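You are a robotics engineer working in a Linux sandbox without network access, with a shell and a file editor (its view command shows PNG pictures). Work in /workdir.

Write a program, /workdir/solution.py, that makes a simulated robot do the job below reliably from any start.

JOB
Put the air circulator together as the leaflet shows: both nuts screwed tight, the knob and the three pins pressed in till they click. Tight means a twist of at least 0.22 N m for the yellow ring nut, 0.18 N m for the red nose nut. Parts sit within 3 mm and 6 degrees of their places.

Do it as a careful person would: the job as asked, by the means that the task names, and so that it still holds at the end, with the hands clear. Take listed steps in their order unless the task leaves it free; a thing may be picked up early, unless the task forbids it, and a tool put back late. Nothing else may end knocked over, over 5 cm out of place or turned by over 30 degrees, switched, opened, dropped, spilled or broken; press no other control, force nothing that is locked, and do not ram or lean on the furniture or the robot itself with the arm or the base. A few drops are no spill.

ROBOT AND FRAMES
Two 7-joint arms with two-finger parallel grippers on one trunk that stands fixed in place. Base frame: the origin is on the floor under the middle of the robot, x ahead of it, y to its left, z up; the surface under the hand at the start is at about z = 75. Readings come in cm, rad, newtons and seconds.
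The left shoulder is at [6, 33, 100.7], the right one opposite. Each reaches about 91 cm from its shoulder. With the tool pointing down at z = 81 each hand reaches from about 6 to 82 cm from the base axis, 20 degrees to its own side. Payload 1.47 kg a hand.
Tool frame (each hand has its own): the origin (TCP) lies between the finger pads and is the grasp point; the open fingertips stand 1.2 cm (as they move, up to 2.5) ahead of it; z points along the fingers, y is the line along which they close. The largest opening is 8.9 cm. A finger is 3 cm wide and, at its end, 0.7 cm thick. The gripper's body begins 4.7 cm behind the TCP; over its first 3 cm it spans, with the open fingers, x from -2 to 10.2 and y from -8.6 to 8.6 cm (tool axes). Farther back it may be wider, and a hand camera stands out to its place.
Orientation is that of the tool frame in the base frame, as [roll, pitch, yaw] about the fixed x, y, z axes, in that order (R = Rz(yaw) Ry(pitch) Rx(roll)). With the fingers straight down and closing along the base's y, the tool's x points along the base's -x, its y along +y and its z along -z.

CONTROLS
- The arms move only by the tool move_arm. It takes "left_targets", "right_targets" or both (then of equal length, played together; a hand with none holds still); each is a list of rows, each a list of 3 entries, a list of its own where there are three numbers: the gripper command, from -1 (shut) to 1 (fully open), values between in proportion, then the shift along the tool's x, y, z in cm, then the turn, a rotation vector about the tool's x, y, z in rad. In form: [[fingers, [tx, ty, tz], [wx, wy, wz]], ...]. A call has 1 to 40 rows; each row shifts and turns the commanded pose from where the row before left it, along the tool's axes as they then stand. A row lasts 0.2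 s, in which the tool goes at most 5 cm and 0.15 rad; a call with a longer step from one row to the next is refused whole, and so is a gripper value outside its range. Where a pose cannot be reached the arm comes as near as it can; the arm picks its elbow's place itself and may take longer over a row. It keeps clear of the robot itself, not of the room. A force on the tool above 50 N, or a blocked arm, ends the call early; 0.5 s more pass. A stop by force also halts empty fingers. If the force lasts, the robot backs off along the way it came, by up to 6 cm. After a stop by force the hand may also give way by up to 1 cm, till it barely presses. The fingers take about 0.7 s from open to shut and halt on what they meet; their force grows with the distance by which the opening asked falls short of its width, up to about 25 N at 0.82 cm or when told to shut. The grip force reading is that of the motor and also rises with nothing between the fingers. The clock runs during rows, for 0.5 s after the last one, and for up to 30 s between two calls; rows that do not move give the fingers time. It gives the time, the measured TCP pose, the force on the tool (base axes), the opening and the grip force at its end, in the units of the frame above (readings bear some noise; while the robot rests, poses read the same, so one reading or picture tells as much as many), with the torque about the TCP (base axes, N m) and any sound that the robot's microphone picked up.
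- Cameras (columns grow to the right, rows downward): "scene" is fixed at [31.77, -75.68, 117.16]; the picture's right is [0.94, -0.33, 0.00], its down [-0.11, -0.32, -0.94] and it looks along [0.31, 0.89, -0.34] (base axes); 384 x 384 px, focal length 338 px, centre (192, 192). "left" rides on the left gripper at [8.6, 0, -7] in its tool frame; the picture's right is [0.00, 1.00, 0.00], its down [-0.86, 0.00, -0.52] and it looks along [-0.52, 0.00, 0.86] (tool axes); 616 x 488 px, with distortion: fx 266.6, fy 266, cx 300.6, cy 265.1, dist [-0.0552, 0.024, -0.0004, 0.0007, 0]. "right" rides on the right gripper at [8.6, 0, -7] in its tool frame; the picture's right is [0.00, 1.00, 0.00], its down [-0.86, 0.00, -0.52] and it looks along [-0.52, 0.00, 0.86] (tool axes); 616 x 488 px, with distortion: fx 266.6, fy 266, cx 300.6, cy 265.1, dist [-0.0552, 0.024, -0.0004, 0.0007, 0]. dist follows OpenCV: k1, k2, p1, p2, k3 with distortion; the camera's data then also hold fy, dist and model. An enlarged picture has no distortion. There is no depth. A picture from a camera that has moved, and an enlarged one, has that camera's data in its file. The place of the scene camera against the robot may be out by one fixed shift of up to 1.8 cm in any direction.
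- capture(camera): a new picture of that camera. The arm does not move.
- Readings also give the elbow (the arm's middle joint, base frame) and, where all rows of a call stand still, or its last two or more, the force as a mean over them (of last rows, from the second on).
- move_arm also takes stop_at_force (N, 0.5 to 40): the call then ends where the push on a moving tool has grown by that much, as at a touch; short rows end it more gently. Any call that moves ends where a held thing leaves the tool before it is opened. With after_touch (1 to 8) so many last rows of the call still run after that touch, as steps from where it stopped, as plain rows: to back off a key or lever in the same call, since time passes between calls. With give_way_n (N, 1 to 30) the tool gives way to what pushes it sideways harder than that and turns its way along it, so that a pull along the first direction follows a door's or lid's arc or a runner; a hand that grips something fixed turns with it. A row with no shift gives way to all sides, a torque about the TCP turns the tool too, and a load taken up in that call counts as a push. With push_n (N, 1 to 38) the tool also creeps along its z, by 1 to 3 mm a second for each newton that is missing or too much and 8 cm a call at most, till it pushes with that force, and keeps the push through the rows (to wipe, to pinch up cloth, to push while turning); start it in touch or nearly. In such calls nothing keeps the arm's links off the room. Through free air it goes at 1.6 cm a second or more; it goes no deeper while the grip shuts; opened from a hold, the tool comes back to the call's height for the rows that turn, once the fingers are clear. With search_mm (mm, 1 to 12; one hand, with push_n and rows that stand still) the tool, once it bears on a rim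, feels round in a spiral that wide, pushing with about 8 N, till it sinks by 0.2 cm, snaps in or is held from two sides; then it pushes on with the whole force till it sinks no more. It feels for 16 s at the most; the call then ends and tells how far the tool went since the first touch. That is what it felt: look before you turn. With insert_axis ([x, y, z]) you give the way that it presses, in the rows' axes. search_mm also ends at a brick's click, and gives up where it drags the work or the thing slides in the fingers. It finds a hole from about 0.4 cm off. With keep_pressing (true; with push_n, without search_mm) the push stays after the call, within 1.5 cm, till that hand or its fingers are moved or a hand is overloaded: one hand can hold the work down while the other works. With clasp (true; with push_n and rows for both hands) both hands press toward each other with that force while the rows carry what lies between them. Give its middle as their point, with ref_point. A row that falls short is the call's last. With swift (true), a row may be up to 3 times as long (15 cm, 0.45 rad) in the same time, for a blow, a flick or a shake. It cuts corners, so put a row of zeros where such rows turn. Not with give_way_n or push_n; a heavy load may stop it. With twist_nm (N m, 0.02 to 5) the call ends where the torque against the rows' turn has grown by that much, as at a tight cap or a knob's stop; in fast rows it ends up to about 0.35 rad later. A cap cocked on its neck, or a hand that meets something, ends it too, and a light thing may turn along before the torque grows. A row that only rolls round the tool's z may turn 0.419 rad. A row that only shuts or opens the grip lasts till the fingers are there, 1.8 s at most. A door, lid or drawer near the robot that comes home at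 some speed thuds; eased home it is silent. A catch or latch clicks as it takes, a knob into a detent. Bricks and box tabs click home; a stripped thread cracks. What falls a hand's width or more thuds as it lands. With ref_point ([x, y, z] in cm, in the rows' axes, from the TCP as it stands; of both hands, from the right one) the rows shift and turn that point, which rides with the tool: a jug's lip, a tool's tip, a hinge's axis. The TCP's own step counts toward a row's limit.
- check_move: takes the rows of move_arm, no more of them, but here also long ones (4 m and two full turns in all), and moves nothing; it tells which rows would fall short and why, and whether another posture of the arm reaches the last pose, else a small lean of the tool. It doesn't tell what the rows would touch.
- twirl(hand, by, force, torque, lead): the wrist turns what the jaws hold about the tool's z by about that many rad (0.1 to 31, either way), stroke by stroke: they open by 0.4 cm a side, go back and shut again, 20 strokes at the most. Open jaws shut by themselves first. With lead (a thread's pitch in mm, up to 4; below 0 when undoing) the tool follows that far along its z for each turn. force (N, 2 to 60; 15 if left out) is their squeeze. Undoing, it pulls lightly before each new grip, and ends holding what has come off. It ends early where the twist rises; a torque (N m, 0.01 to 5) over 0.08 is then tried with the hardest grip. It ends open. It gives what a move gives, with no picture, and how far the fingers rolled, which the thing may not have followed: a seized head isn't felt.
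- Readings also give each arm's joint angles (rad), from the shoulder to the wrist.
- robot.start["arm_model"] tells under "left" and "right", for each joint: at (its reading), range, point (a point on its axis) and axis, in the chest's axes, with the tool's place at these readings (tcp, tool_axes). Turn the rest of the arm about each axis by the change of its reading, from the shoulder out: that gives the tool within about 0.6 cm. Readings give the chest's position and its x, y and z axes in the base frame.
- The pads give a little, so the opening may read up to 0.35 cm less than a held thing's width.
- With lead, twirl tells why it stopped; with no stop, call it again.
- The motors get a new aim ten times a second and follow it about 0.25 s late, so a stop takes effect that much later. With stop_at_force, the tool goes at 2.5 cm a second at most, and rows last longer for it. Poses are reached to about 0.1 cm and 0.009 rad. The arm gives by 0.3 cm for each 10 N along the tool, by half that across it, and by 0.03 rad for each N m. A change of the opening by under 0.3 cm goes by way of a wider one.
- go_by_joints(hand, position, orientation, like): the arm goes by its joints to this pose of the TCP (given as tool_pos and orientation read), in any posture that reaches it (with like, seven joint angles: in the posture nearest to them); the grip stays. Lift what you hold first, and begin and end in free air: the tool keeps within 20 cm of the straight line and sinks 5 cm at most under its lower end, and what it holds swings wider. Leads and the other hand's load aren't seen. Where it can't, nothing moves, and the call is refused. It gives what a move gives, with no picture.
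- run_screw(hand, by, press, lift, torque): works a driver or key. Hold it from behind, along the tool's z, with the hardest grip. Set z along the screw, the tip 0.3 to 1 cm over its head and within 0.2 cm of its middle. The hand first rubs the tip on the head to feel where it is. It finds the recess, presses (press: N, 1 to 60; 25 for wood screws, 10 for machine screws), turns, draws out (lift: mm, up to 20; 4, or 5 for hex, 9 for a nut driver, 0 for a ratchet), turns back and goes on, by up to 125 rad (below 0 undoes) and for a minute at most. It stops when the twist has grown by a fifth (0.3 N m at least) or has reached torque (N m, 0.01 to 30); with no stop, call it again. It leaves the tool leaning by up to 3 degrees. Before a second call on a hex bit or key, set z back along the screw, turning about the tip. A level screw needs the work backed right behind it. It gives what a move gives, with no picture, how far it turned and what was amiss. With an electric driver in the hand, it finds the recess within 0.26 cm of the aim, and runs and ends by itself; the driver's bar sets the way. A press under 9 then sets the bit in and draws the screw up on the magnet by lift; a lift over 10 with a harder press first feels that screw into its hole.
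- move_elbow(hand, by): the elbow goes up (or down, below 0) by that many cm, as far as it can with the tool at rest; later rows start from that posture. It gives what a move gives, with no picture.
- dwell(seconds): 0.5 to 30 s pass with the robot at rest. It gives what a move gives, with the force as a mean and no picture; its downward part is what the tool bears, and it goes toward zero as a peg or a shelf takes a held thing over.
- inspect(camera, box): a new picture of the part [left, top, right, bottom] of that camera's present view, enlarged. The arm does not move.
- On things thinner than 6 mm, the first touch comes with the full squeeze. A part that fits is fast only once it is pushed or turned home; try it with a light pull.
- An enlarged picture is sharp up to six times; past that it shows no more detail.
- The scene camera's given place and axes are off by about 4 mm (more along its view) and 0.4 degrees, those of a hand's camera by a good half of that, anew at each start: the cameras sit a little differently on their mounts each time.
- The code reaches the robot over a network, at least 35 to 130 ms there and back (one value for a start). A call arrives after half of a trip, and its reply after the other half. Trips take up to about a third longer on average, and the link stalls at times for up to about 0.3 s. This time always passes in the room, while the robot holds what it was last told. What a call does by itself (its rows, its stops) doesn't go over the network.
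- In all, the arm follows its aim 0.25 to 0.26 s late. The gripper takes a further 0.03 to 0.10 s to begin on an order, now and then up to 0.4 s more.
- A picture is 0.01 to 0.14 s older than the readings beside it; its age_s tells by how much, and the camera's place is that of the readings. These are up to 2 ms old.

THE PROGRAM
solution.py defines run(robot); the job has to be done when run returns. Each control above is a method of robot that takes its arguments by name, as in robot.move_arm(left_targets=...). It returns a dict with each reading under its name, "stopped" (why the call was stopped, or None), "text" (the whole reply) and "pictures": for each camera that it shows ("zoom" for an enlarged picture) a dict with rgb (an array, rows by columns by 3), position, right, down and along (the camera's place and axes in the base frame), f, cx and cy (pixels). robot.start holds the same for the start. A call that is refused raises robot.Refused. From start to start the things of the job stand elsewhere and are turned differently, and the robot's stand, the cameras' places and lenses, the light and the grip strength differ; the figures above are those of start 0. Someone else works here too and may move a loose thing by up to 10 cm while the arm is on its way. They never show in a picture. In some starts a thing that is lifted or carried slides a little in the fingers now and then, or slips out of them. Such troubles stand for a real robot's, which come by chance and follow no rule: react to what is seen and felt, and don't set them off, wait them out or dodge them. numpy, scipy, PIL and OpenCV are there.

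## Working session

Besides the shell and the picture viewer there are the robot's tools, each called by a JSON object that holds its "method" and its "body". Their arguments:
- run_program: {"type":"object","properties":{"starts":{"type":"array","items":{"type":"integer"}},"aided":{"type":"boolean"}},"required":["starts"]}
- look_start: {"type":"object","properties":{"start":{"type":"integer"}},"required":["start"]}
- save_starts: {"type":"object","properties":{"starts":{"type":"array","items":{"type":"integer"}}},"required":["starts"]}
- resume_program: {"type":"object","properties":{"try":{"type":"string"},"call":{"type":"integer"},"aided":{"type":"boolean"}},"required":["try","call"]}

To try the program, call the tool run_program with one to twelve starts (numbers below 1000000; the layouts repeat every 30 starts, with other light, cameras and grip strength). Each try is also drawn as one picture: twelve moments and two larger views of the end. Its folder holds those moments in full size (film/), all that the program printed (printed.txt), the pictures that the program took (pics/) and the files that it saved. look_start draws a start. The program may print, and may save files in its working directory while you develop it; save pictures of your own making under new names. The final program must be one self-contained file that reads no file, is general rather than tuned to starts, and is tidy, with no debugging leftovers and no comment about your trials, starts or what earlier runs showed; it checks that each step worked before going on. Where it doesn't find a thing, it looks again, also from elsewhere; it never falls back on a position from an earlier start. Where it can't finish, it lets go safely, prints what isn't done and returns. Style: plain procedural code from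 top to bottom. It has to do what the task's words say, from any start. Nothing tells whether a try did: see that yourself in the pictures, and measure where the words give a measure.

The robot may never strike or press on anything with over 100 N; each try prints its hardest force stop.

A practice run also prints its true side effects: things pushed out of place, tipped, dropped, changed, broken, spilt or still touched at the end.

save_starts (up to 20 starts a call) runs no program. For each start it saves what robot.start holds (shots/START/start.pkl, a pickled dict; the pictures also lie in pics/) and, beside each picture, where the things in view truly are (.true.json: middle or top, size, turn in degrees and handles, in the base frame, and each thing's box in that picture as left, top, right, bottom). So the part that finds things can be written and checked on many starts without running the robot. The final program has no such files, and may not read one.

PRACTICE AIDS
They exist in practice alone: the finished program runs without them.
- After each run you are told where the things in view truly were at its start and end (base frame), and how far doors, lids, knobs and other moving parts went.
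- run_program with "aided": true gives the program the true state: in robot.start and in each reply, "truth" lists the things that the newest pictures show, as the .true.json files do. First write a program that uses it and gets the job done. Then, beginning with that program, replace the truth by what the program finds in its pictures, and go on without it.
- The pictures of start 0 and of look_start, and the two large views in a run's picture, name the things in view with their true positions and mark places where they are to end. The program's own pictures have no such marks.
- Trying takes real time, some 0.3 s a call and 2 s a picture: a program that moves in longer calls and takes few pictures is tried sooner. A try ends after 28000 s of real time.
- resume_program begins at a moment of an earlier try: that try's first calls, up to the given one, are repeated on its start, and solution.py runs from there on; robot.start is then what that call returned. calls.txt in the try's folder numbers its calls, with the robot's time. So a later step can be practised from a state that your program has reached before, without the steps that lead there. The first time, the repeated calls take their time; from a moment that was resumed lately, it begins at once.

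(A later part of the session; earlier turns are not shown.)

```bash
cd /workdir; cat dev/build.sh; wc -l dev/main.py; python3 -m py_compile dev/main.py && echo ok; awk 'length>120' dev/main.py | wc -l; sed -n 1,460p dev/main.py
```

```text
#!/bin/bash
# build.sh [stop_after] [resume pickle] [extra hook file]
cd /workdir
{ cat dev/main.py dev/dbg.py; echo "STOP_AFTER = ${1:-99}"; echo "RESUME = '${2}'"; [ -n "$3" ] && cat $3; } > solution.py
python3 -c "import ast;ast.parse(open('solution.py').read())"
1370 dev/main.py
ok
0
"""Puts the air circulator together in the order of its leaflet.

The hand cameras chart the table by colour; wire models fitted to the edges in close pictures then give each pose.
For every part a hand and a grip are chosen that suit both the place where it lies and its seat. The part is measured
again in the hand, fitted by touch, and looked at once it is let go.

Lengths are in cm. A pose is a pair (position, rotation matrix). A part has its origin in the middle of its foot and
its z along its axis; a guard has an ear on its x. The base has its origin under the shaft and its knob towards -x.
"""
import cv2
import numpy as np
from numpy.linalg import norm
from scipy.linalg import block_diag
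from scipy.ndimage import gaussian_filter
from scipy.spatial.transform import Rotation

SIDES = {'left': 1, 'right': -1}
ZERO = np.zeros(3)
UP = np.array([0., 0., 1.])
UPRIGHT = np.eye(3)
FLIP = np.diag([1., -1., -1.])
BOARD_THICKNESS = 0.9
EARS = [10.07 * np.array([np.cos(a), np.sin(a), 0]) for a in np.radians([120, 0, -120])]
STEM = np.array([-12.17, 0, 0])

# size, height: bounding cylinder. width, band: thickness and heights of what the fingers take, rim: its distance from
# the axis. floors: heights for the fingertips. seat: height of the foot over what carries it. entry, hover: heights
# over the seat of the first contact and of free air. push, searches: force (N) and search widths (mm) of the presses
# that help it home. slack: how high over the seat it may seem to stop. thread, twist: way down and final twist (N m)
# of a nut.
PARTS = {
    'knob': dict(size=1.4, height=1.75, width=2.7, band=(0, 1.5), floors=(0.3, 0.6),
                 seat=2.0, entry=1.15, hover=2.8, push=24, searches=[4], slack=0.6, snaps=True),
    'rear guard': dict(size=11.3, height=4.55, width=0.45, band=(3.2, 4.55), floors=(3.3,), rim=8.82,
                       seat=9.0, entry=1.6, hover=8.2, searches=[], slack=0.48),
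    'ring nut': dict(size=2.3, height=1.4, width=4.45, band=(0, 1.35), floors=(0.2,),
                     seat=10.0, entry=0.6, hover=7.2, push=8, searches=[4], slack=0.3, thread=0.7, twist=0.33),
    'impeller': dict(size=7.6, height=2.95, width=3.65, band=(1.5, 2.95), floors=(1.75,),
                     seat=11.2, entry=4.3, hover=6.0, push=8, searches=[0, 4], slack=0.3),
    'nose nut': dict(size=1.5, height=1.9, width=2.9, band=(0, 1.45), floors=(0.3, 0.6),
                     seat=14.9, entry=0.6, hover=2.3, push=8, searches=[4], slack=0.3, thread=0.7, twist=0.3),
    'front guard': dict(size=11.3, height=5.45, width=4.35, band=(3.9, 5.35), floors=(4.1,),
                        seat=4.2, entry=0.4, hover=2.5, push=8, searches=[4], slack=0.3),
    'pin': dict(size=0.8, height=2.6, width=1.58, band=(1.06, 2.45), floors=(0.2, 0.7, 1.25, 1.6),
                seat=-0.42, entry=1.15, hover=3.0, push=18, searches=[4], slack=0.6, snaps=True),
}
STEPS = [(name, 0) for name in PARTS] + [('pin', 1), ('pin', 2)]
GUARDS = ('rear guard', 'front guard')

# The small parts, with their colours (the knob is merely bright) and the leans in which they may be put down.
SMALL = {'knob': (None, (0.5, np.pi / 2, np.pi)), 'ring nut': ('yellow', (0.5, np.pi / 2, np.pi)),
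         'nose nut': ('red', (0.5, np.pi / 2, np.pi)), 'pin': ('orange', (np.pi / 2,))}

# What the hands must miss on the fan, as upright tubes: x, y, inner radius, outer radius, top.
TUBES = {
    'base': [(0, 0, 0, r, z) for r, z in ((10, 0.8), (8.3, 1.6), (4.2, 9.4), (1.2, 11.2), (0.35, 15.5))]
            + [(0, -5, 0, 2.2, 8), (0, 5, 0, 2.2, 8), (-11.7, 0, 0, 3.2, 2), (-13.6, -1.95, 0, 1.5, 2),
               (-13.6, 1.95, 0, 1.5, 2), (STEM[0], 0, 0, 0.3, 3.15)],
    'knob': [(0, 0, 0, 1.4, 1.75)],
    'rear guard': [(0, 0, 6, 9.05, 4.55)] + [(x, y, 0, 1.2, 4.55) for x, y, _ in EARS],
    'ring nut': [(0, 0, 0, 2.3, 1.4)],
    'impeller': [(0, 0, 0, 7.6, 1.6), (0, 0, 0, 1.9, 3)],
    'nose nut': [(0, 0, 0, 1.5, 1.9)],
    'front guard': [(0, 0, 0, r, z) for r, z in ((9.05, 1.15), (8.8, 1.7), (8.4, 2.3), (7.8, 3), (7.1, 4), (2.2, 5.5))]
                   + [(x, y, 0, 1.15, 0.72) for x, y, _ in EARS],
    'pin': [(0, 0, 0, 0.8, 2.6)],
}

# Tones (log red/green, log blue/green, brightness) relative to the green of the board.
COLOURS = {
    'green': [(0, 0, 0), (0, 0, -0.2)],
    'wood': [(0.44, -0.16, 0.02), (0.41, -0.14, 0.09), (0.47, -0.2, -0.15)],
    'rack': [(0.35, -0.16, 0.19)],
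    'floor': [(0.27, 0.03, 0.15)],
    'pale': [(0.2, 0.14, 0.27), (0.2, 0.14, 0.1)],
    'black': [(0.2, 0.13, -0.12), (0.19, 0.12, -0.45)],
    'blue': [(-0.17, 0.41, 0.06), (0.05, 0.31, 0.19), (-0.17, 0.41, -0.2)],
    'red': [(0.94, 0, -0.15), (0.78, 0.08, 0.09), (0.58, 0.12, 0.2), (0.7, -0.02, 0)],
    'orange': [(0.72, -0.6, -0.1), (0.66, -0.43, 0.04), (0.58, -0.25, 0.13)],
    'yellow': [(0.4, -0.77, 0), (0.38, -0.52, 0.15), (0.32, -0.36, 0.24)],
}
CELL = 0.25
GRID = np.stack(np.meshgrid(np.arange(25, 110, CELL), np.arange(-80, 80, CELL), indexing='ij'), -1)
SCAN = np.linspace(-1, 1, 41)
SPINS = np.radians(np.arange(0, 360, 15))
AIM_ERROR = 0.08
LONGEST_STRETCH = 64.3
UPRIGHT_REACH = 68
ATTEMPTS = 14

# Poses of the left hand as x, y, z, azimuth, lean; the right hand mirrors them.
REST = (36, 42, 108, -0.6, 0.8)
REST_POSTURE = [-0.1, -1.05, -0.5, 2.65, 0.3, 1.0, -1.1]
SURVEY = [(50, 32, 105, 0, 0.56), (48, 8, 104, -0.1, 0.8)]
SECOND_SURVEY = [(60, 24, 104, -1.05, 0.52), (52, 4, 104, 0.87, 0.44)]

world = {}


# ---------------------------------------------------------------- geometry

def unit(v):
    return v / (norm(v, axis=-1, keepdims=True) + 1e-9)


def turn(v):
    v = np.asarray(v, float)
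    return Rotation.from_rotvec(v.reshape(-1, 3)).as_matrix().reshape(v.shape + (3,))


def yawed(angle):
    return turn(np.multiply.outer(angle, UP))


def rotvec(R):
    return Rotation.from_matrix(R).as_rotvec()


def wrap(angle):
    return (angle + np.pi) % (2 * np.pi) - np.pi


def tilt(R):
    return np.arccos(np.clip(R[2, 2], -1, 1))


def heading(R):
    return np.arctan2(R[1, 0], R[0, 0])


def leaning(azimuth, lean):
    """Tool orientation with the camera towards the azimuth and the fingers leaning that way from straight down."""
    return yawed(azimuth) @ turn(np.multiply.outer(lean, [0, -1, 0])) @ FLIP


def carry(pose, point):
    return pose[0] + (pose[1] @ np.asarray(point, float)[..., None])[..., 0]


def compose(a, b):
    return carry(a, b[0]), a[1] @ b[1]


def inverse(pose):
    return -pose[1].T @ pose[0], pose[1].T


def raised(pose, by):
    return pose[0] + by * UP, pose[1]


def cell(points):
    index = np.round((np.asarray(points)[..., :2] - GRID[0, 0]) / CELL).astype(int)
    return tuple(np.clip(index[..., k], 0, GRID.shape[k] - 1) for k in (0, 1))


# ---------------------------------------------------------------- wire models: rows of a point and its tangent

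def line(a, b, count):
    a, b = np.array(a, float), np.array(b, float)
    return np.c_[np.linspace(a, b, count), np.tile(unit(b - a), (count, 1))]


def circle(radius, z, count, x=0, y=0):
    a = np.arange(count) * 2 * np.pi / count
    return np.c_[x + radius * np.cos(a), y + radius * np.sin(a), 0 * a + z, -np.sin(a), np.cos(a), 0 * a]


def ear_circles(radius, z, count):
    return [circle(radius, z, count, x, y) for x, y, _ in EARS]


def mouth(outer, inner):
    return [circle(outer, 0, 42), circle(inner, outer - inner, 18)]


def lathe(*profile):
    return np.vstack([circle(radius, z, 48)[:, :3] for radius, z in profile])


FINGER = np.vstack([line([1.1, 4.44, 1.13], [-1.1, 4.45, 1.13], 14), line([-1.3, 4.37, 0.93], [-1.3, 4.36, -2.07], 14),
                    line([1.52, 4.69, 1.03], [1.52, 5.04, 1.03], 10), line([1.45, 5.2, 0.93], [1.45, 5.2, 0.23], 6),
                    line([1, 5.6, -0.07], [1, 5.64, -2.07], 14)])
REAR_EARS = ear_circles(1.16, 4.54, 20) + ear_circles(0.33, 4.54, 12)
FRONT_EARS = ear_circles(1.12, 0.72, 20) + ear_circles(0.44, 0.72, 12)
TO_CAMERA = turn([0, -0.547, 0]) @ FLIP
TONGUE = np.array([(x, side * y, z) for side in (-1, 1) for x, y, z in (
    (-14.8, 2.9, 0.1), (-14.55, 3.14, 0.1), (-9.5, 3.14, 0.1), (-14.8, 2.9, 1.7), (-14.55, 3.14, 1.7),
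    (-9.5, 3.14, 1.7), (-14.55, 2.9, 1.95), (-9.5, 2.9, 1.95))])

# lines, under: edges seen from above and from below. solids: convex bodies, the nearest first, with the number of
# points on each outline.
MODELS = {
    'fingers': dict(middle=0, lines=[FINGER * [1, side, 1, 1, side, 1] @ block_diag(TO_CAMERA, TO_CAMERA)
                                     for side in (-1, 1)]),
    'base': dict(middle=4, lines=[circle(4.1, 8.9, 40), circle(0.72, 11.2, 40)],
                 solids=[(TONGUE, 70), (lathe((9.98, 0.1), (9.98, 0.8)), 70)]),
    'collar': dict(middle=11.2, lines=[circle(0.7, 11.2, 60)]),
    'knob': dict(middle=0.9, lines=[circle(1.2, 1.72, 30)], under=mouth(0.49, 0.31),
                 solids=[(lathe((1.35, 0), (1.35, 1.5), (1.2, 1.72)), 70)]),
    'rear guard': dict(middle=2, lines=[circle(9.02, 4.55, 80), circle(8.62, 4.55, 40), circle(1.44, 0.28, 30),
                                        circle(2.99, 0.28, 40), circle(4.21, 0.28, 30), *REAR_EARS]),
    'rear guard ears': dict(middle=2, lines=REAR_EARS),
    'ring nut': dict(middle=0.7, lines=[circle(1.43, 1.39, 40)], under=mouth(1.55, 1.42),
                     solids=[(lathe((2.27, -0.05), (2.27, 1.33)), 70)]),
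    'impeller': dict(middle=3, lines=[circle(1.89, 2.92, 60), circle(0.4, 2.95, 30)]),
    'nose nut': dict(middle=1, lines=[circle(1.1, 1.88, 30)], under=mouth(0.56, 0.43),
                     solids=[(lathe((1.46, -0.05), (1.46, 1.4), (1.1, 1.88)), 70)]),
    'front guard': dict(middle=2, lines=[circle(7.03, 3.25, 30), *FRONT_EARS],
                        solids=[(lathe((2.19, 3.9), (2.19, 5.39)), 50), (lathe((9.02, 0.4), (9.02, 1.1)), 80)]),
    'front guard ears': dict(middle=2, lines=FRONT_EARS),
    'pin': dict(middle=1.85, lines=[circle(0.7, 2.57, 20)], under=[circle(0.17, 0, 24)],
                solids=[(lathe((0.78, 1.12), (0.78, 2.42), (0.7, 2.57)), 60),
                        (lathe((0.17, 0), (0.3, 0.4), (0.3, 1.05)), 30)]),
}
MODELS.update({name + ' foot': dict(middle=0, lines=[], under=MODELS[name]['under']) for name in SMALL})


# ---------------------------------------------------------------- the robot and its shape

def call(control, **arguments):
    try:
        reply = getattr(world['robot'], control)(**arguments)
    except world['robot'].Refused as refusal:
        return {'stopped': f'refused: {refusal}'}
    if 'left_tool_pos' in reply:
        world['readings'] = reply
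    world['clicks'] += 'heard: snap' in reply['text']
    return reply


def reading(hand, name):
    return np.array(world['readings'][f'{hand}_{name}'], float)


def tool(hand):
    return reading(hand, 'tool_pos'), Rotation.from_euler('xyz', reading(hand, 'orientation')).as_matrix()


def station(hand, x, y, z, azimuth, lean):
    return np.array([x, y * SIDES[hand], z], float), leaning(azimuth * SIDES[hand], lean)


def bearing(hand, points):
    way = points - world['shoulders'][hand]
    return np.arctan2(way[..., 1], way[..., 0])


def span(hand, points):
    return norm(points[..., :2] - world['shoulders'][hand][:2], axis=-1)


def nearest_hand(point):
    return min(SIDES, key=lambda hand: span(hand, point))


def stretch(hand, pose):
    """Distance from the shoulder to the wrist joint."""
    z = pose[1][..., 2]
    way = pose[0] - 24.7 * z - world['shoulders'][hand]
    return np.hypot((way * z).sum(-1), norm(np.cross(way, z), axis=-1) - 7.6)


def swing_and_roll(hand, pose):
    """Splits an orientation into the swing of the fingers from straight down and the roll from the arm's bearing."""
    z = pose[1][..., 2]
    swing = unit(np.cross(z, UP)) * np.arccos(np.clip(-z[..., 2:], -1, 1))
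    plumb = turn(-swing) @ pose[1]
    return swing, wrap(np.arctan2(plumb[..., 1, 0], plumb[..., 0, 0]) - bearing(hand, pose[0]))


def fingertip(width):
    """How far the fingertips stand ahead of the TCP at this opening."""
    return np.sqrt(5.5 ** 2 - (width / 2 - 0.9) ** 2) - 2.974


def knuckle(width):
    return np.array([0, 5.2 + 0.36 * width, 1.9 * fingertip(width) - 9])


def gripper(width):
    """Balls (x, y, z, radius) in the tool frame that cover the hand, its camera and the wrist."""
    half, end = width / 2, fingertip(width)
    side = [(x, half + y, end - back, 0) for x in np.linspace(-1.5, 1.5, 5)
            for y, back in ((0, 0), (0.7, 0), (0, 1), (1.2, 1.2), (1.2, 3))]
    side += [(*point, 1.3) for point in np.linspace([0, half + 1.2, end - 4], knuckle(width) - [0, 0.7, 0], 3)]
    side += [(0.4, 3, -7.3, 2.9), (0, 2, -12, 4.1)]
    middle = [(0.4, 0, -7.3, 2.9), (-4, 0, -9, 2.3), (-4, 0, -11, 2.3), (9.2, 0, -8.2, 2.8), (6, 0, -11, 2.2),
              (0, 0, -17, 5), (0, 0, -25, 6.5)]
    return np.vstack([side, np.array(side) * [1, -1, 1, 1], middle])


def arm(hand, poses, balls):
    """Middles and radii of the balls at each of the poses, with two more for the forearm."""
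    p, R = poses
    wrist = p - 24.7 * R[..., 2]
    forearm = wrist[..., None, :] + unit(world['shoulders'][hand] - wrist)[..., None, :] * [[8], [18]]
    middles = p[..., None, :] + balls[:, :3] @ np.swapaxes(R, -1, -2)
    return np.concatenate([middles, forearm], -2).astype(np.float32), np.r_[balls[:, 3], 6.5, 6].astype(np.float32)


# ---------------------------------------------------------------- what stands in the way

def fan_tubes(base):
    for name, pose in [('base', (ZERO, UPRIGHT))] + world['fitted']:
        for x, y, inner, outer, top in TUBES[name]:
            x, y, top = carry(compose(base, pose), (x, y, top))
            yield x, y, inner, outer, top


def obstacles(points):
    """Yields for each obstacle its level distance from the points and the height of its top."""
    tubes = [(p[0], p[1], 0, PARTS[name]['size'], p[2] + PARTS[name]['height']) for name, p in world['loose']]
    for x, y, inner, outer, top in np.float32(tubes + list(fan_tubes(world['base']))):
        r = np.hypot(points[..., 0] - x, points[..., 1] - y)
        yield np.maximum(np.maximum(inner - r, r - outer), 0), top
    cells = cell(points)
    for distance, height in world['areas']:
        yield distance[cells], world['level'] + height


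def clearance(hand, poses, balls):
    """For each tool pose, a cost for what the arm comes near, and how far it has to rise to pass over everything."""
    points, radii = arm(hand, poses, balls)
    bottoms = points[..., 2] - radii
    cost, rise = 0, np.maximum(world['level'] + 6.5 - bottoms, 0).max(-1)
    for distance, top in obstacles(points):
        gap = (np.hypot(distance, np.maximum(points[..., 2] - top, 0)) - radii).min(-1)
        cost += np.where(gap > 0.08, 1.2 * np.exp(-abs(gap) / 0.6), np.inf)
        rise = np.maximum(rise, np.where(distance < radii + 2, top + 2 - bottoms, 0).max(-1))
    return cost, rise


def awkwardness(hand, poses, balls, lift=0):
    """A cost for each tool pose; infinite where the arm would touch something or can't reach it, also when lifted."""
    longest = np.maximum(stretch(hand, poses), stretch(hand, raised(poses, lift)))
    roll = abs(swing_and_roll(hand, poses)[1])
    resting = station(next(other for other in SIDES if other != hand), *REST)[0]
    apart = np.minimum(*[norm(poses[0] - back * poses[1][..., 2] - resting, axis=-1) for back in (5, 22)])
    possible = (longest < LONGEST_STRETCH) & (stretch(hand, poses) > 24) & (roll < 2.5) & (apart > 20)
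    possible &= poses[1][..., 2, 2] < -0.4
    cost = np.where(possible, 0.015 * np.maximum(longest - 57, 0) ** 2 + 0.08 * roll ** 2, np.inf)
    poses = poses[0][possible], poses[1][possible]
    nearness, rise = clearance(hand, poses, balls)
    cost[possible] += nearness + 2 * np.maximum(stretch(hand, raised(poses, rise[:, None])) - LONGEST_STRETCH, 0)
    return cost


# ---------------------------------------------------------------- moving

def play(hand, steps, **options):
    rows = [[world['fingers'][hand], np.asarray(shift).tolist(), np.asarray(spin).tolist()] for shift, spin in steps]
    return call('move_arm', **{hand + '_targets': rows}, **options)


def set_fingers(hand, width):
    world['fingers'][hand] = float(np.clip(width / 8.9 * 2 - 1, -1, 1))


def work_fingers(hand, width):
    set_fingers(hand, width)
    play(hand, [(ZERO, ZERO)])


def holds(hand, width):
    return max(width - 0.45, 0.08) < reading(hand, 'grip_width') < width + 0.45


def glide(hand, poses, step=4., **options):
    """Moves the tool in straight lines through the poses; tells whether nothing stopped it."""
    p, R = tool(hand)
    steps = []
    for q, Q in poses:
        spin = rotvec(R.T @ Q)
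        count = int(max(norm(q - p) / step, norm(spin) / 0.145)) + 1
        for _ in range(count):
            steps.append((R.T @ (q - p) / count, spin / count))
            R = R @ turn(spin / count)
        p = q
    return not any(play(hand, steps[first:first + 40], **options)['stopped'] for first in range(0, len(steps), 40))


def feel(hand, shift, force):
    """Moves slowly by the shift; tells whether the tool got there without meeting that force."""
    p, R = tool(hand)
    return glide(hand, [(p + shift, R)], step=0.4, stop_at_force=force)


def settle(hand, goal, point=ZERO, within=0.05):
    """Corrects the tool until this point of its frame is where the goal wants it."""
    for _ in range(7):
        miss = carry(goal, point) - carry(tool(hand), point)
        if norm(miss[:2]) < within and abs(miss[2]) < 0.12 and norm(rotvec(goal[1].T @ tool(hand)[1])) < 0.012:
            return True
        if not glide(hand, [goal], step=0.5, stop_at_force=5):
            return False
    return norm(carry(goal, point) - carry(tool(hand), point)) < 0.3


def route(hand, goal, balls):
    """Poses from here to the goal: straight up, over everything in the way, and straight down."""
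    here = tool(hand)
    (swing, roll), (last_swing, last_roll) = swing_and_roll(hand, here), swing_and_roll(hand, goal)
    wrist = SIDES[hand] * reading(hand, 'joint angles')[6]
    roll = wrist + wrap(roll - wrist)
    turning = abs(last_roll - roll) + norm(last_swing - swing)
    if norm(goal[0][:2] - here[0][:2]) < 0.6 and turning < 0.06:
        return [goal]
    share = np.linspace(0, 1, int(max(norm(goal[0] - here[0]) / 3, turning / 0.12)) + 2)
    p = here[0] + np.outer(share, goal[0] - here[0])
    R = turn(swing + np.outer(share, last_swing - swing)) @ leaning(
        bearing(hand, p) + roll + share * (last_roll - roll), 0)
    for _ in range(3):
        excess = np.maximum(stretch(hand, (p, R)) - LONGEST_STRETCH, 0)[1:-1, None]
        p[1:-1, :2] += excess * unit(world['shoulders'][hand][:2] - p[1:-1, :2])
        needed = p[:, 2] + clearance(hand, (p, R), balls)[1]
        p[:, 2] = (needed - 1.5 * np.maximum(abs(np.subtract.outer(range(len(p)), range(len(p)))) - 1, 0)).max(1)
        p[[0, -1], 2] = needed[[0, -1]]
    return list(zip(p, R)) + [goal]


def travel(hand, goal, load=()):
    """Takes the hand, with the balls of its load, through free air to the goal; tells whether it arrived."""
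    balls = np.vstack([gripper(max(reading(hand, 'grip_width'), 4.45 * (world['fingers'][hand] + 1))), *load])
    for attempt in range(4):
        if attempt == 2 and glide(hand, route(hand, station(hand, *REST), balls)):
            take_rest_posture(hand)
        if not glide(hand, route(hand, goal, balls)):
            return False
        if norm(tool(hand)[0] - goal[0]) < 0.6 and norm(rotvec(goal[1].T @ tool(hand)[1])) < 0.05:
            return True
    return False


def take_rest_posture(hand):
    p, R = station(hand, *REST)
    call('go_by_joints', hand=hand, position=p.tolist(), orientation=Rotation.from_matrix(R).as_euler('xyz').tolist(),
         like=REST_POSTURE)


def park(*hands):
    for hand in hands:
        rest = station(hand, *REST)
        if norm(tool(hand)[0] - rest[0]) > 1:
            travel(hand, rest)
        if abs(reading(hand, 'joint angles')[0] - REST_POSTURE[0]) > 0.45:
            take_rest_posture(hand)
        if reading(hand, 'grip_width') < 8.5:
            work_fingers(hand, 8.9)


def make_way(hand):
    park(*[other for other in SIDES if other != hand])


# ---------------------------------------------------------------- pictures

def tones(rgb):
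    logs = np.log(rgb.astype(np.float32) + 8)
    return np.stack([logs[..., 0] - logs[..., 1], logs[..., 2] - logs[..., 1], 0.4 * logs.mean(-1)], -1)
```

```bash
cd /workdir; sed -n 460,900p dev/main.py
```

```text
    return np.stack([logs[..., 0] - logs[..., 1], logs[..., 2] - logs[..., 1], 0.4 * logs.mean(-1)], -1)


def sample(image, pixels):
    pixels = pixels.astype(np.float32)
    return cv2.remap(image, pixels[..., 0], pixels[..., 1], cv2.INTER_LINEAR, borderMode=cv2.BORDER_REPLICATE)


def project(view, points):
    rays = (points - view['eye']) @ view['axes'].T @ view['lens'].T
    return rays[..., :2] / np.maximum(rays[..., 2:], 0.1)


def cover(mask, view, points):
    cv2.fillConvexPoly(mask, cv2.convexHull(np.round(project(view, points)).astype(np.int32)), 1)


def remount(view):
    """Moves the camera of the view from its given place to where it really sits on the hand."""
    error = compose(compose(view['tool'], world['mount error'][view['hand']]), inverse(view['tool']))
    view.update(eye=carry(error, view['eye']), axes=view['axes'] @ error[1].T)


def make_view(hand, picture):
    """A picture without distortion, with its camera and a mask of what the hand hides."""
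    lens = np.array([[picture['f'], 0, picture['cx'] - 0.5],
                     [0, picture.get('fy', picture['f']), picture['cy'] - 0.5], [0, 0, 1]])
    rgb = cv2.undistort(picture['rgb'], lens, np.array(picture['dist'])) if 'dist' in picture else picture['rgb']
    pose = tool(hand)
    view = dict(hand=hand, tool=pose, rgb=rgb, tones=tones(rgb), lens=lens, hidden=np.zeros(rgb.shape[:2], np.uint8),
                eye=np.array(picture['position']),
                axes=Rotation.from_matrix([picture['right'], picture['down'], picture['along']]).as_matrix())
    remount(view)
    width = reading(hand, 'grip_width')
    half, end = width / 2, fingertip(width)
    far = 1.5 if world['fingers'][hand] == -1 else -1.6
    finger = np.array([(x, y, z) for x, y in ((1.6, half), (far, half), (1.6, half + 1.4), (-1.6, half + 1.4))
                       for z in (end + 0.1, end - 4)] + [knuckle(width) + [1, 0.5, 0.5]])
    body = [(x, y, -4.7) for x in (-2, 3.6) for y in (-7, 7)]
    for points in (finger, finger * [1, -1, 1], body):
        cover(view['hidden'], view, carry(pose, points))
    return view


def wide_view(hand):
    return make_view(hand, call('capture', camera=hand)['pictures'][hand])


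def close_view(hand, point, radius):
    """An enlarged picture of the ball of this radius around the point."""
    camera = world['cameras'][hand]
    local = carry(inverse(tool(hand)), point)
    half = radius * camera['lens'][0, 0] / ((local - camera['eye']) @ camera['axes'][2]) * np.array([1.26, 1])
    size = np.array(camera['size'])
    half = np.clip(half, size / 12, size / 2)
    middle = np.clip(project(camera, local), half, size - half)
    box = np.round(np.r_[middle - half, middle + half]).astype(int).tolist()
    return make_view(hand, call('inspect', camera=hand, box=box)['pictures']['zoom'])


def look_from_two_sides(point, distance, *balls):
    """For each ball (middle, radius), enlarged pictures from two directions that meet at the point."""
    hand = nearest_hand(point)
    camera = world['cameras'][hand]
    sight = unit(camera['axes'][2] - 0.15 * camera['axes'][1])
    azimuth, lean = np.mgrid[-1.25:1.3:0.25, 0:1.1:0.15].reshape(2, -1)
    R = leaning(bearing(hand, point) + azimuth, lean)
    p = point - R @ (camera['eye'] + distance * sight)
    ray = [(*camera['eye'] + (distance - short) * sight, 0) for short in (10, 14)]
    sights = R @ sight
    cost = awkwardness(hand, (p, R), np.vstack([gripper(8.9) + [0, 0, 0, 1], ray]))
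    cost += 4 * np.maximum(np.arccos(-sights[:, 2]) - 0.4, 0)
    pairs = np.add.outer(cost, cost) + 6 * abs(np.arccos(np.clip(sights @ sights.T, -1, 1)) - 0.65)
    pairs += 0.3 * world['chance'].random(pairs.shape)
    views = [[] for _ in balls]
    if np.isfinite(pairs.min()):
        make_way(hand)
        set_fingers(hand, 8.9)
        for k in np.unravel_index(pairs.argmin(), pairs.shape):
            if travel(hand, (p[k], R[k])):
                for found, ball in zip(views, balls):
                    found.append(close_view(hand, *ball))
    return views


# ---------------------------------------------------------------- fitting a model to the edges in pictures

def silhouette(points, view, count):
    pixels = project(view, points)
    hull = cv2.convexHull(pixels.astype(np.float32), returnPoints=False)[:, 0]
    hull = np.r_[hull, hull[0]]
    way = np.r_[0, np.cumsum(norm(np.diff(pixels[hull], axis=0), axis=1))]
    before, at, after = (np.stack([np.interp((np.arange(count) / count + ahead) % 1 * way[-1], way, points[hull, k])
                                   for k in range(3)], 1) for ahead in (-0.01, 0, 0.01))
    return np.c_[at, unit(after - before)]


def outline(model, pose, view):
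    """The model's edges that this view should show."""
    edges = [np.zeros((0, 6))]
    above = (view['eye'] - pose[0]) @ pose[1][:, 2]
    for lines in model['lines'] if above > model['middle'] + 1 else model.get('under', []) if above < -1 else []:
        edges.append(np.c_[carry(pose, lines[:, :3]), lines[:, 3:] @ pose[1].T])
    behind = np.zeros_like(view['hidden'])
    for points, count in model.get('solids', []):
        rim = silhouette(carry(pose, points), view, count)
        edges.append(rim[sample(behind, project(view, rim[None, :, :3]))[0] == 0])
        cover(behind, view, rim[:, :3])
    edges = np.vstack(edges)
    pixels = project(view, edges[:, :3])
    inside = (pixels > 3).all(1) & (pixels < np.array(behind.shape[::-1]) - 4).all(1)
    return edges[inside][view['hidden'][tuple(pixels[inside].astype(int).T[::-1])] == 0]


def scan_edges(view, edges, pivot, reach):
    """Scans across each edge. Gives how a change of pose moves the edge, and the strength and place of what is met."""
    if len(edges) == 0:
        return np.zeros((0, 8)), np.zeros((0, len(SCAN))), np.zeros((0, len(SCAN)))
    points = edges[:, :3]
    pixels = project(view, points)
    tangent = unit(project(view, points + 0.01 * edges[:, 3:]) - pixels)
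    normal = tangent[:, ::-1] * [1, -1]
    length = max(5, reach * view['lens'][0, 0] / np.median((points - view['eye']) @ view['axes'][2]))
    moves = list(np.eye(3)) + [np.cross(axis, points - pivot) for axis in np.eye(3)] + list(view['axes'][:2])
    slopes = np.stack([((project(view, points + move / 1000) - pixels) * normal).sum(1) for move in moves], 1)
    blur = max(0.7, length / 25)
    image = cv2.GaussianBlur(view['tones'], (0, 0), blur)
    at = pixels[:, None] + length * SCAN[:, None] * normal[:, None]
    a, b, c, d = (sample(image, at + max(1.2, blur) * (i * normal + j * tangent)[:, None])
                  for j in (-1.5, 1.5) for i in (-1, 1))
    across, along = norm(b + d - a - c, axis=2) / 2, norm(c + d - a - b, axis=2) / 3
    before, after = np.roll(across, 1, 1), np.roll(across, -1, 1)
    peak = (across > before) & (across >= after) & (abs(SCAN) < 1)
    sharp = np.maximum(across - 1.5 * along, 0)
    place = SCAN + 0.025 * (after - before) / np.maximum(2 * across - before - after, 1e-6) * peak
    return slopes * 1000 / length, peak * sharp ** 2 / (sharp ** 2 + 0.035 ** 2), place


def best_step(slopes, strength, gone):
    """Searches at random for the change of pose that lays the most edges on lines in the pictures."""
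    chance = np.random.default_rng(0)
    ridges = (strength[:, None] * np.exp(-(np.subtract.outer(SCAN, SCAN) / 0.11) ** 2)).max(2)
    step, width = 0 * gone, np.minimum(1, 0.35 / (np.sqrt((slopes ** 2).mean(0)) + 1e-6))
    for _ in range(4):
        tries = step + width * chance.normal(size=(1200, len(step)))
        hits = ridges[np.arange(len(slopes)), np.clip(np.round(20 * (tries @ slopes.T + 1)).astype(int), 0, 40)]
        best = tries[np.argsort(0.5 * ((gone + tries) ** 2).sum(1) - 60 * hits.mean(1))[:15]]
        step, width = best[:4].mean(0), 0.7 * best.std(0) + 0.2 * width
    return step


def fit(name, pose, views, spread, reach):
    """Refines a pose, coarse to fine, and gives it with the share of edges that were found.

    spread tells how far the pose may be off along and about its own axes, reach how far an edge may be off.
    Where there are several views, they also tell how far the camera's aim is off.
    """
    model = MODELS[name]
    p, R = pose
    basis = block_diag(R, R, np.eye(2)) * np.r_[spread, [AIM_ERROR * (len(views) > 1)] * 2]
    gone = np.zeros(8)
    for reach in [r for r in reach / 1.8 ** np.arange(8) if r > 0.1] + [0.1, 0.1]:
        pivot = p + model['middle'] * R[:, 2]
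        aimed = [dict(view, eye=view['eye'] - basis[6:] @ gone @ view['axes'][:2]) for view in views]
        scans = [scan_edges(view, outline(model, (p, R), view), pivot, reach) for view in aimed]
        if sum(len(scan[0]) for scan in scans) < 12:
            return pose, 0.
        slopes, strength, place = (np.vstack(column) for column in zip(*scans))
        slopes = slopes @ basis
        step = best_step(slopes, strength, gone) if reach > 0.1 else 0 * gone
        for soft in (0.2, 0.15, 0.15):
            votes = strength * np.exp(-((place - (slopes @ step)[:, None]) / soft) ** 2 / 2)
            weighted = slopes.T * votes.max(1) * 40 / len(slopes) / soft ** 2
            step = np.linalg.solve(weighted @ slopes + np.eye(8),
                                   weighted @ place[np.arange(len(slopes)), votes.argmax(1)] - gone)
        gone += step
        R = turn(basis[3:6] @ step) @ R
        p = pivot + basis[:3] @ step - model['middle'] * R[:, 2]
    return (p, R), float((strength * np.exp(-(place / 0.35) ** 2)).max(1).mean())


def best_fit(name, middles, rotations, views, spread, reach):
    starts = [(middle - MODELS[name]['middle'] * R[:, 2], R) for middle in middles for R in rotations]
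    return max((fit(name, start, views, spread, reach) for start in starts), key=lambda result: result[1])


def camera_of(view):
    """The camera of the view in the frame of the tool."""
    return dict(eye=carry(inverse(view['tool']), view['eye']), axes=view['axes'] @ view['tool'][1], lens=view['lens'],
                size=view['hidden'].shape[::-1])


def calibrate(hand, views):
    """Finds where the camera really sits from the open fingers, which are the same in all the views."""
    fingers = dict(camera_of(views[0]), tones=tones(np.percentile([view['rgb'] for view in views], 75, axis=0)),
                   hidden=np.zeros_like(views[0]['hidden']))
    shifts = np.mgrid[-0.3:0.4:0.3, -0.3:0.4:0.3, -0.7:0.8:0.7].reshape(3, -1).T @ TO_CAMERA.T
    (shift, R), score = best_fit('fingers', shifts, [TO_CAMERA], [fingers], [0.25, 0.25, 0.4, 0, 0, 0.008], 0.6)
    if score > 0.5:
        world['mount error'][hand] = inverse((shift, R @ TO_CAMERA.T))
    for view in views:
        remount(view)
    world['cameras'][hand] = camera_of(views[0])
    seen = np.vstack([view['tones'][:290:4, ::4].reshape(-1, 3) for view in views])
    greenish = seen[(seen[:, 0] < -0.14) & (seen[:, 1] < 0.05) & (seen[:, 2] > 1.55)]
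    world['green'][hand] = np.median(greenish if len(greenish) else seen, 0)


# ---------------------------------------------------------------- charting the table by colour

def paint(view):
    """For each colour, the mask of the pixels that are nearest to one of its shades."""
    if 'paint' not in view:
        seen = cv2.GaussianBlur(view['tones'], (0, 0), 0.7) - world['green'][view['hand']]
        nearest = np.argmin([np.min([((seen - np.float32(shade)) ** 2).sum(-1) for shade in shades], 0)
                             for shades in COLOURS.values()], 0)
        view['paint'] = {colour: nearest == k for k, colour in enumerate(COLOURS)}
    return view['paint']


def flatten(view, images, height):
    """The images of a view as they fall on a level plane over the board, with zeros where it shows nothing."""
    pixels = project(view, np.insert(GRID, 2, world['level'] + height, axis=2)).astype(np.float32)
    return np.array([cv2.remap(np.float32(image * (1 - view['hidden'])), pixels, None, cv2.INTER_NEAREST)
                     for image in images])


def chart(views, height):
    """For each colour, the share of the views that show it at each cell of a level plane over the board."""
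    counts = sum(flatten(view, paint(view).values(), height) for view in views)
    return dict(zip(COLOURS, counts / np.maximum(counts.sum(0), 1)))


def disc(outer, inner=-1):
    cells = int(outer / CELL) + 1
    r = CELL * np.hypot(*np.mgrid[-cells:cells + 1, -cells:cells + 1])
    return ((r <= outer) & (r > inner)).astype(np.uint8)


def around(layer, outer, inner=-1):
    return cv2.filter2D(layer, -1, disc(outer, inner) / disc(outer, inner).sum())


def opened(mask, radius):
    return cv2.morphologyEx(mask.astype(np.uint8), cv2.MORPH_OPEN, disc(radius))


def closed(mask, radius):
    return cv2.morphologyEx(mask.astype(np.uint8), cv2.MORPH_CLOSE, disc(radius))


def distance_from(mask):
    return CELL * cv2.distanceTransform((mask == 0).astype(np.uint8), cv2.DIST_L2, cv2.DIST_MASK_PRECISE)


def boxed(mask, count):
    """The rectangles around that many of the largest patches of the mask."""
    patches, _ = cv2.findContours(mask, cv2.RETR_EXTERNAL, cv2.CHAIN_APPROX_SIMPLE)
    filled = np.zeros_like(mask)
    for patch in sorted(patches, key=cv2.contourArea)[-count:]:
        cv2.fillConvexPoly(filled, np.round(cv2.boxPoints(cv2.minAreaRect(patch))).astype(np.int32), 1)
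    return filled


def peaks(score, apart, count):
    """Up to that many points on the board where the score is highest, with their scores."""
    score, found = score.copy(), []
    while len(found) < count and score.max() > 0.15:
        near = norm(GRID - GRID[np.unravel_index(score.argmax(), score.shape)], axis=2) < apart
        weights = np.maximum(score - 0.8 * score.max(), 0) * near
        found.append((np.r_[np.tensordot(weights, GRID, 2) / weights.sum(), world['level']], score.max()))
        score[near] = 0
    return found


def chart_room(views):
    """Finds the board, the pin rack on it and the tall things beside it; tells whether there is a board."""
    colours = chart(views, 0)
    mat = boxed(opened(colours['green'] > 0.3, 0.8), 1)
    if not mat.any():
        return False
    off_mat = distance_from(mat)
    table = GRID[..., 0] > GRID[mat > 0][:, 0].min() - 1.5
    tall = distance_from(closed(opened((colours['pale'] > 0.6) & (off_mat > 2) & table, 1.6), 8))
    colours = chart(views, 1.2)
    wooden = (colours['rack'] + colours['wood'] + colours['floor'] > 0.55) & (distance_from(1 - mat) > 0.5)
    rack = boxed(opened(closed(opened(wooden, 0.3), 0.6), 1), 3)
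    world['mat'] = mat
    world['zone'] = (off_mat < 16) & table & (tall > 2.5)
    world['areas'] = [(0 * off_mat, -BOARD_THICKNESS), (np.maximum(off_mat - 1.3, 0), 0),
                      (distance_from(rack), 1.2), (np.maximum(tall - 0.7, 0), 22)]
    return True


def chart_base(views):
    """A rough pose of the base from its black foot and the tongue that carries the knob, or None."""
    black = chart(views, 0.7)['black']
    for point, _ in peaks((around(black, 9.5, 4) - around(black, 12, 10.5)) * world['zone'], 15, 1):
        yaws = np.radians(np.arange(-180, 180, 3))
        tongue = around(chart(views, 1.8)['black'], 2.6)[cell(point + yawed(yaws) @ STEM)]
        return point, yawed(yaws[np.argmax(tongue + 0.15 * np.cos(yaws))])
    return None


def chart_parts(views):
    """Notes where the parts that are still to be fitted seem to lie, and gives all such places, likeliest first."""
    for view in views:
        for x, y, _, outer, top in fan_tubes(world['base']):
            cover(view['hidden'], view, lathe((outer + 0.3, top - 1.5), (outer + 0.3, top + 0.3)) + [x, y, 0])
    low, mid, high = (chart(views, height) for height in (0.7, 1.6, 4.8))
    scores = {
        'impeller': 1.5 * around(mid['blue'], 7),
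        'rear guard': (around(high['pale'], 9.1, 8.4) + around(low['pale'], 3, 1.5)) / 2 - around(high['pale'], 12, 10),
        'front guard': (around(low['black'], 9.1, 8.2) - around(low['black'], 11, 9.6)
                        + around(high['pale'] + high['black'] / 2, 2) - around(high['pale'], 4.5, 3)) / 2,
        'ring nut': around(low['yellow'], 2.3, 1.4) - around(low['yellow'], 4.5, 3.2),
        'nose nut': around(mid['red'], 1.3) - around(mid['red'], 3.5, 2.6),
        'knob': np.max([around(at['pale'] + at['black'] / 2, 1.3) - 2.5 * around(at['pale'] + at['black'], 3.3, 2.4)
                        for at in (low, mid)], 0),
        'pin': around(mid['orange'], 0.75) - around(mid['orange'] + mid['red'] + mid['yellow'], 2.2, 1.6),
    }
    free = world['zone'] & (norm(GRID - world['base'][0][:2], axis=2) > 7)
    world['loose'], places = [], {}
    for name, score in scores.items():
        wanted = [step[0] for step in world['to do']].count(name)
        if wanted:
            doubt = sum(norm(GRID - p[:2], axis=2) < PARTS[other]['size'] + 1 for other, p in world['loose'])
            places[name] = peaks(score * free / (1 + 2 * doubt), 2 * PARTS[name]['size'] + 0.3, wanted + 2)
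            world['loose'] += [(name, point) for point, _ in places[name][:wanted]]
    return places


def locate(name, views, heights):
    """The points at these heights where all the views show a spot like this small part, likeliest first."""
    size, colour = PARTS[name]['size'] / CELL, SMALL[name][0]
    images = [paint(view)[colour] if colour else 4 * (view['tones'][..., 2] - world['green'][view['hand']][2])
              for view in views]
    spots, points = [], []
    for height in heights if views else []:
        layers = [flatten(view, [image], height)[0] for view, image in zip(views, images)]
        score = np.min([gaussian_filter(flat, 0.55 * size) - gaussian_filter(flat, 1.3 * size) for flat in layers], 0)
        spots += [(point + height * UP, value) for point, value in peaks(1.5 * score, 3, 6)]
    for point, _ in sorted(spots, key=lambda spot: -spot[1]):
        if all(norm((point - other)[:2]) > 2 for other in points):
            points.append(point)
    return points


def survey(stations):
    """Wide pictures of each hand from its resting place and from these stations."""
    park(*SIDES)
    views = []
    for hand in SIDES:
        for place in stations:
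            glide(hand, [station(hand, *place)])
            views.append(wide_view(hand))
        if stations:
            glide(hand, [station(hand, *REST)])
        views.append(wide_view(hand))
    return views


# ---------------------------------------------------------------- finding the fan and the parts

def fitted(name):
    return next((compose(world['base'], pose) for other, pose in world['fitted'] if other == name), None)


def view_fan(bare, *balls):
    """Pictures of the whole fan, and of each of the balls."""
    point, radius = ((-3.5, 0, 7), 14) if bare else ((0, 0, 13), 12.5)
    point = carry(world['base'], point)
    return look_from_two_sides(point, 2 * radius - 2, (point, radius), *balls)


def track_fan(views):
    """Measures where the fan now stands, by its base or its uppermost guard; tells whether it was found."""
    base = world['base']
    guard = next((name for name in GUARDS[::-1] if fitted(name)), None)
    if guard:
        pose, score = fit(guard, fitted(guard), views, [0.5, 0.5, 0.05, 0.003, 0.003, 0.05], 1.2)
        p, R = compose(pose, compose(inverse(fitted(guard)), base))
    else:
        (p, R), score = best_fit('base', [carry(base, 4 * UP)], base[1] @ yawed([-0.08, 0, 0.08]), views,
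                                 [0.6, 0.6, 0.3, 0, 0, 0.06], 1.4)
    if score < 0.42:
        return False
    if not world['fitted'] and abs(p[2] - world['level']) > 0.4:
        world['level'] = p[2]
    world['base'] = np.r_[p[:2], world['level']], yawed(heading(R))
    return True


def look_at_fan(*balls):
    """Finds the fan where it was, or else anew; gives pictures of it and of the balls, or None."""
    for attempt in range(3):
        if attempt == 2:
            world['base'] = chart_base(survey(SECOND_SURVEY)) or world['base']
        views = view_fan(not fitted('rear guard'), *balls)
        if track_fan(views[0]):
            return views
    return None


def levelled(name, pose):
    """Sets a pose squarely on the board or the table, standing or lying, where it is that close.

    A round part is also spun about its axis so that its y is level.
    """
    part = PARTS[name]
    band = np.mean(part['band'])
    middle, R = carry(pose, band * UP), pose[1]
    azimuth = heading(R) if name in GUARDS else np.arctan2(R[1, 2], R[0, 2])
    for lean, height in ((0, band), (np.pi / 2, part['width'] / 2), (np.pi, part['height'] - band)):
        for level in (world['level'], world['level'] - BOARD_THICKNESS):
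            if abs(middle[2] - height - level) < 0.45 and abs(tilt(R) - lean) < 0.11:
                R = yawed(azimuth) @ turn([0, lean, 0])
                return np.r_[middle[:2], level + height] - band * R[:, 2], R
    return pose if name in GUARDS else (pose[0], yawed(azimuth) @ turn([0, tilt(R), 0]))


def right_way_round(name, pose, views):
    """The pose, turned end for end if the marks of the part's foot (a bore or a tip) show at the other end."""
    turned = carry(pose, sum(PARTS[name]['band']) * UP), pose[1] @ FLIP
    own, other = (fit(name + ' foot', end, views, [0.15, 0.15, 0.15, 0.03, 0.03, 0], 0.4)[1] for end in (pose, turned))
    return fit(name, turned, views, [0.2, 0.2, 0.2, 0.05, 0.05, 0], 0.5)[0] if other > max(own, 0.45) else pose


def fit_guard(name, middle, views):
    """Fits the round body of a guard, then spins it till its ears are found too; gives the pose and the worse score."""
    pose, _ = best_fit(name, [middle], yawed(SPINS[:8]), views, [0.6, 0.6, 0.4, 0.04, 0.04, 0.02], 1.4)
    pose, ears = best_fit(name + ' ears', [carry(pose, MODELS[name]['middle'] * UP)], pose[1] @ yawed(SPINS / 3), views,
                          [0.05, 0.05, 0.05, 0, 0, 0.04], 0.7)
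    R = min(pose[1] @ yawed(SPINS[::8]), key=lambda third: abs(heading(world['base'][1].T @ third)))
    pose, score = fit(name, (pose[0], R), views, [0.3, 0.3, 0.3, 0.03, 0.03, 0.02], 0.5)
    return pose, min(score, ears)


def fit_round_part(name, middle, views):
    """Fits a part as standing upright and, where that doesn't suit the pictures, in any other way it may lie."""
    spread = [0.6, 0.6, 0.6, 0.15, 0.15, 0]
```

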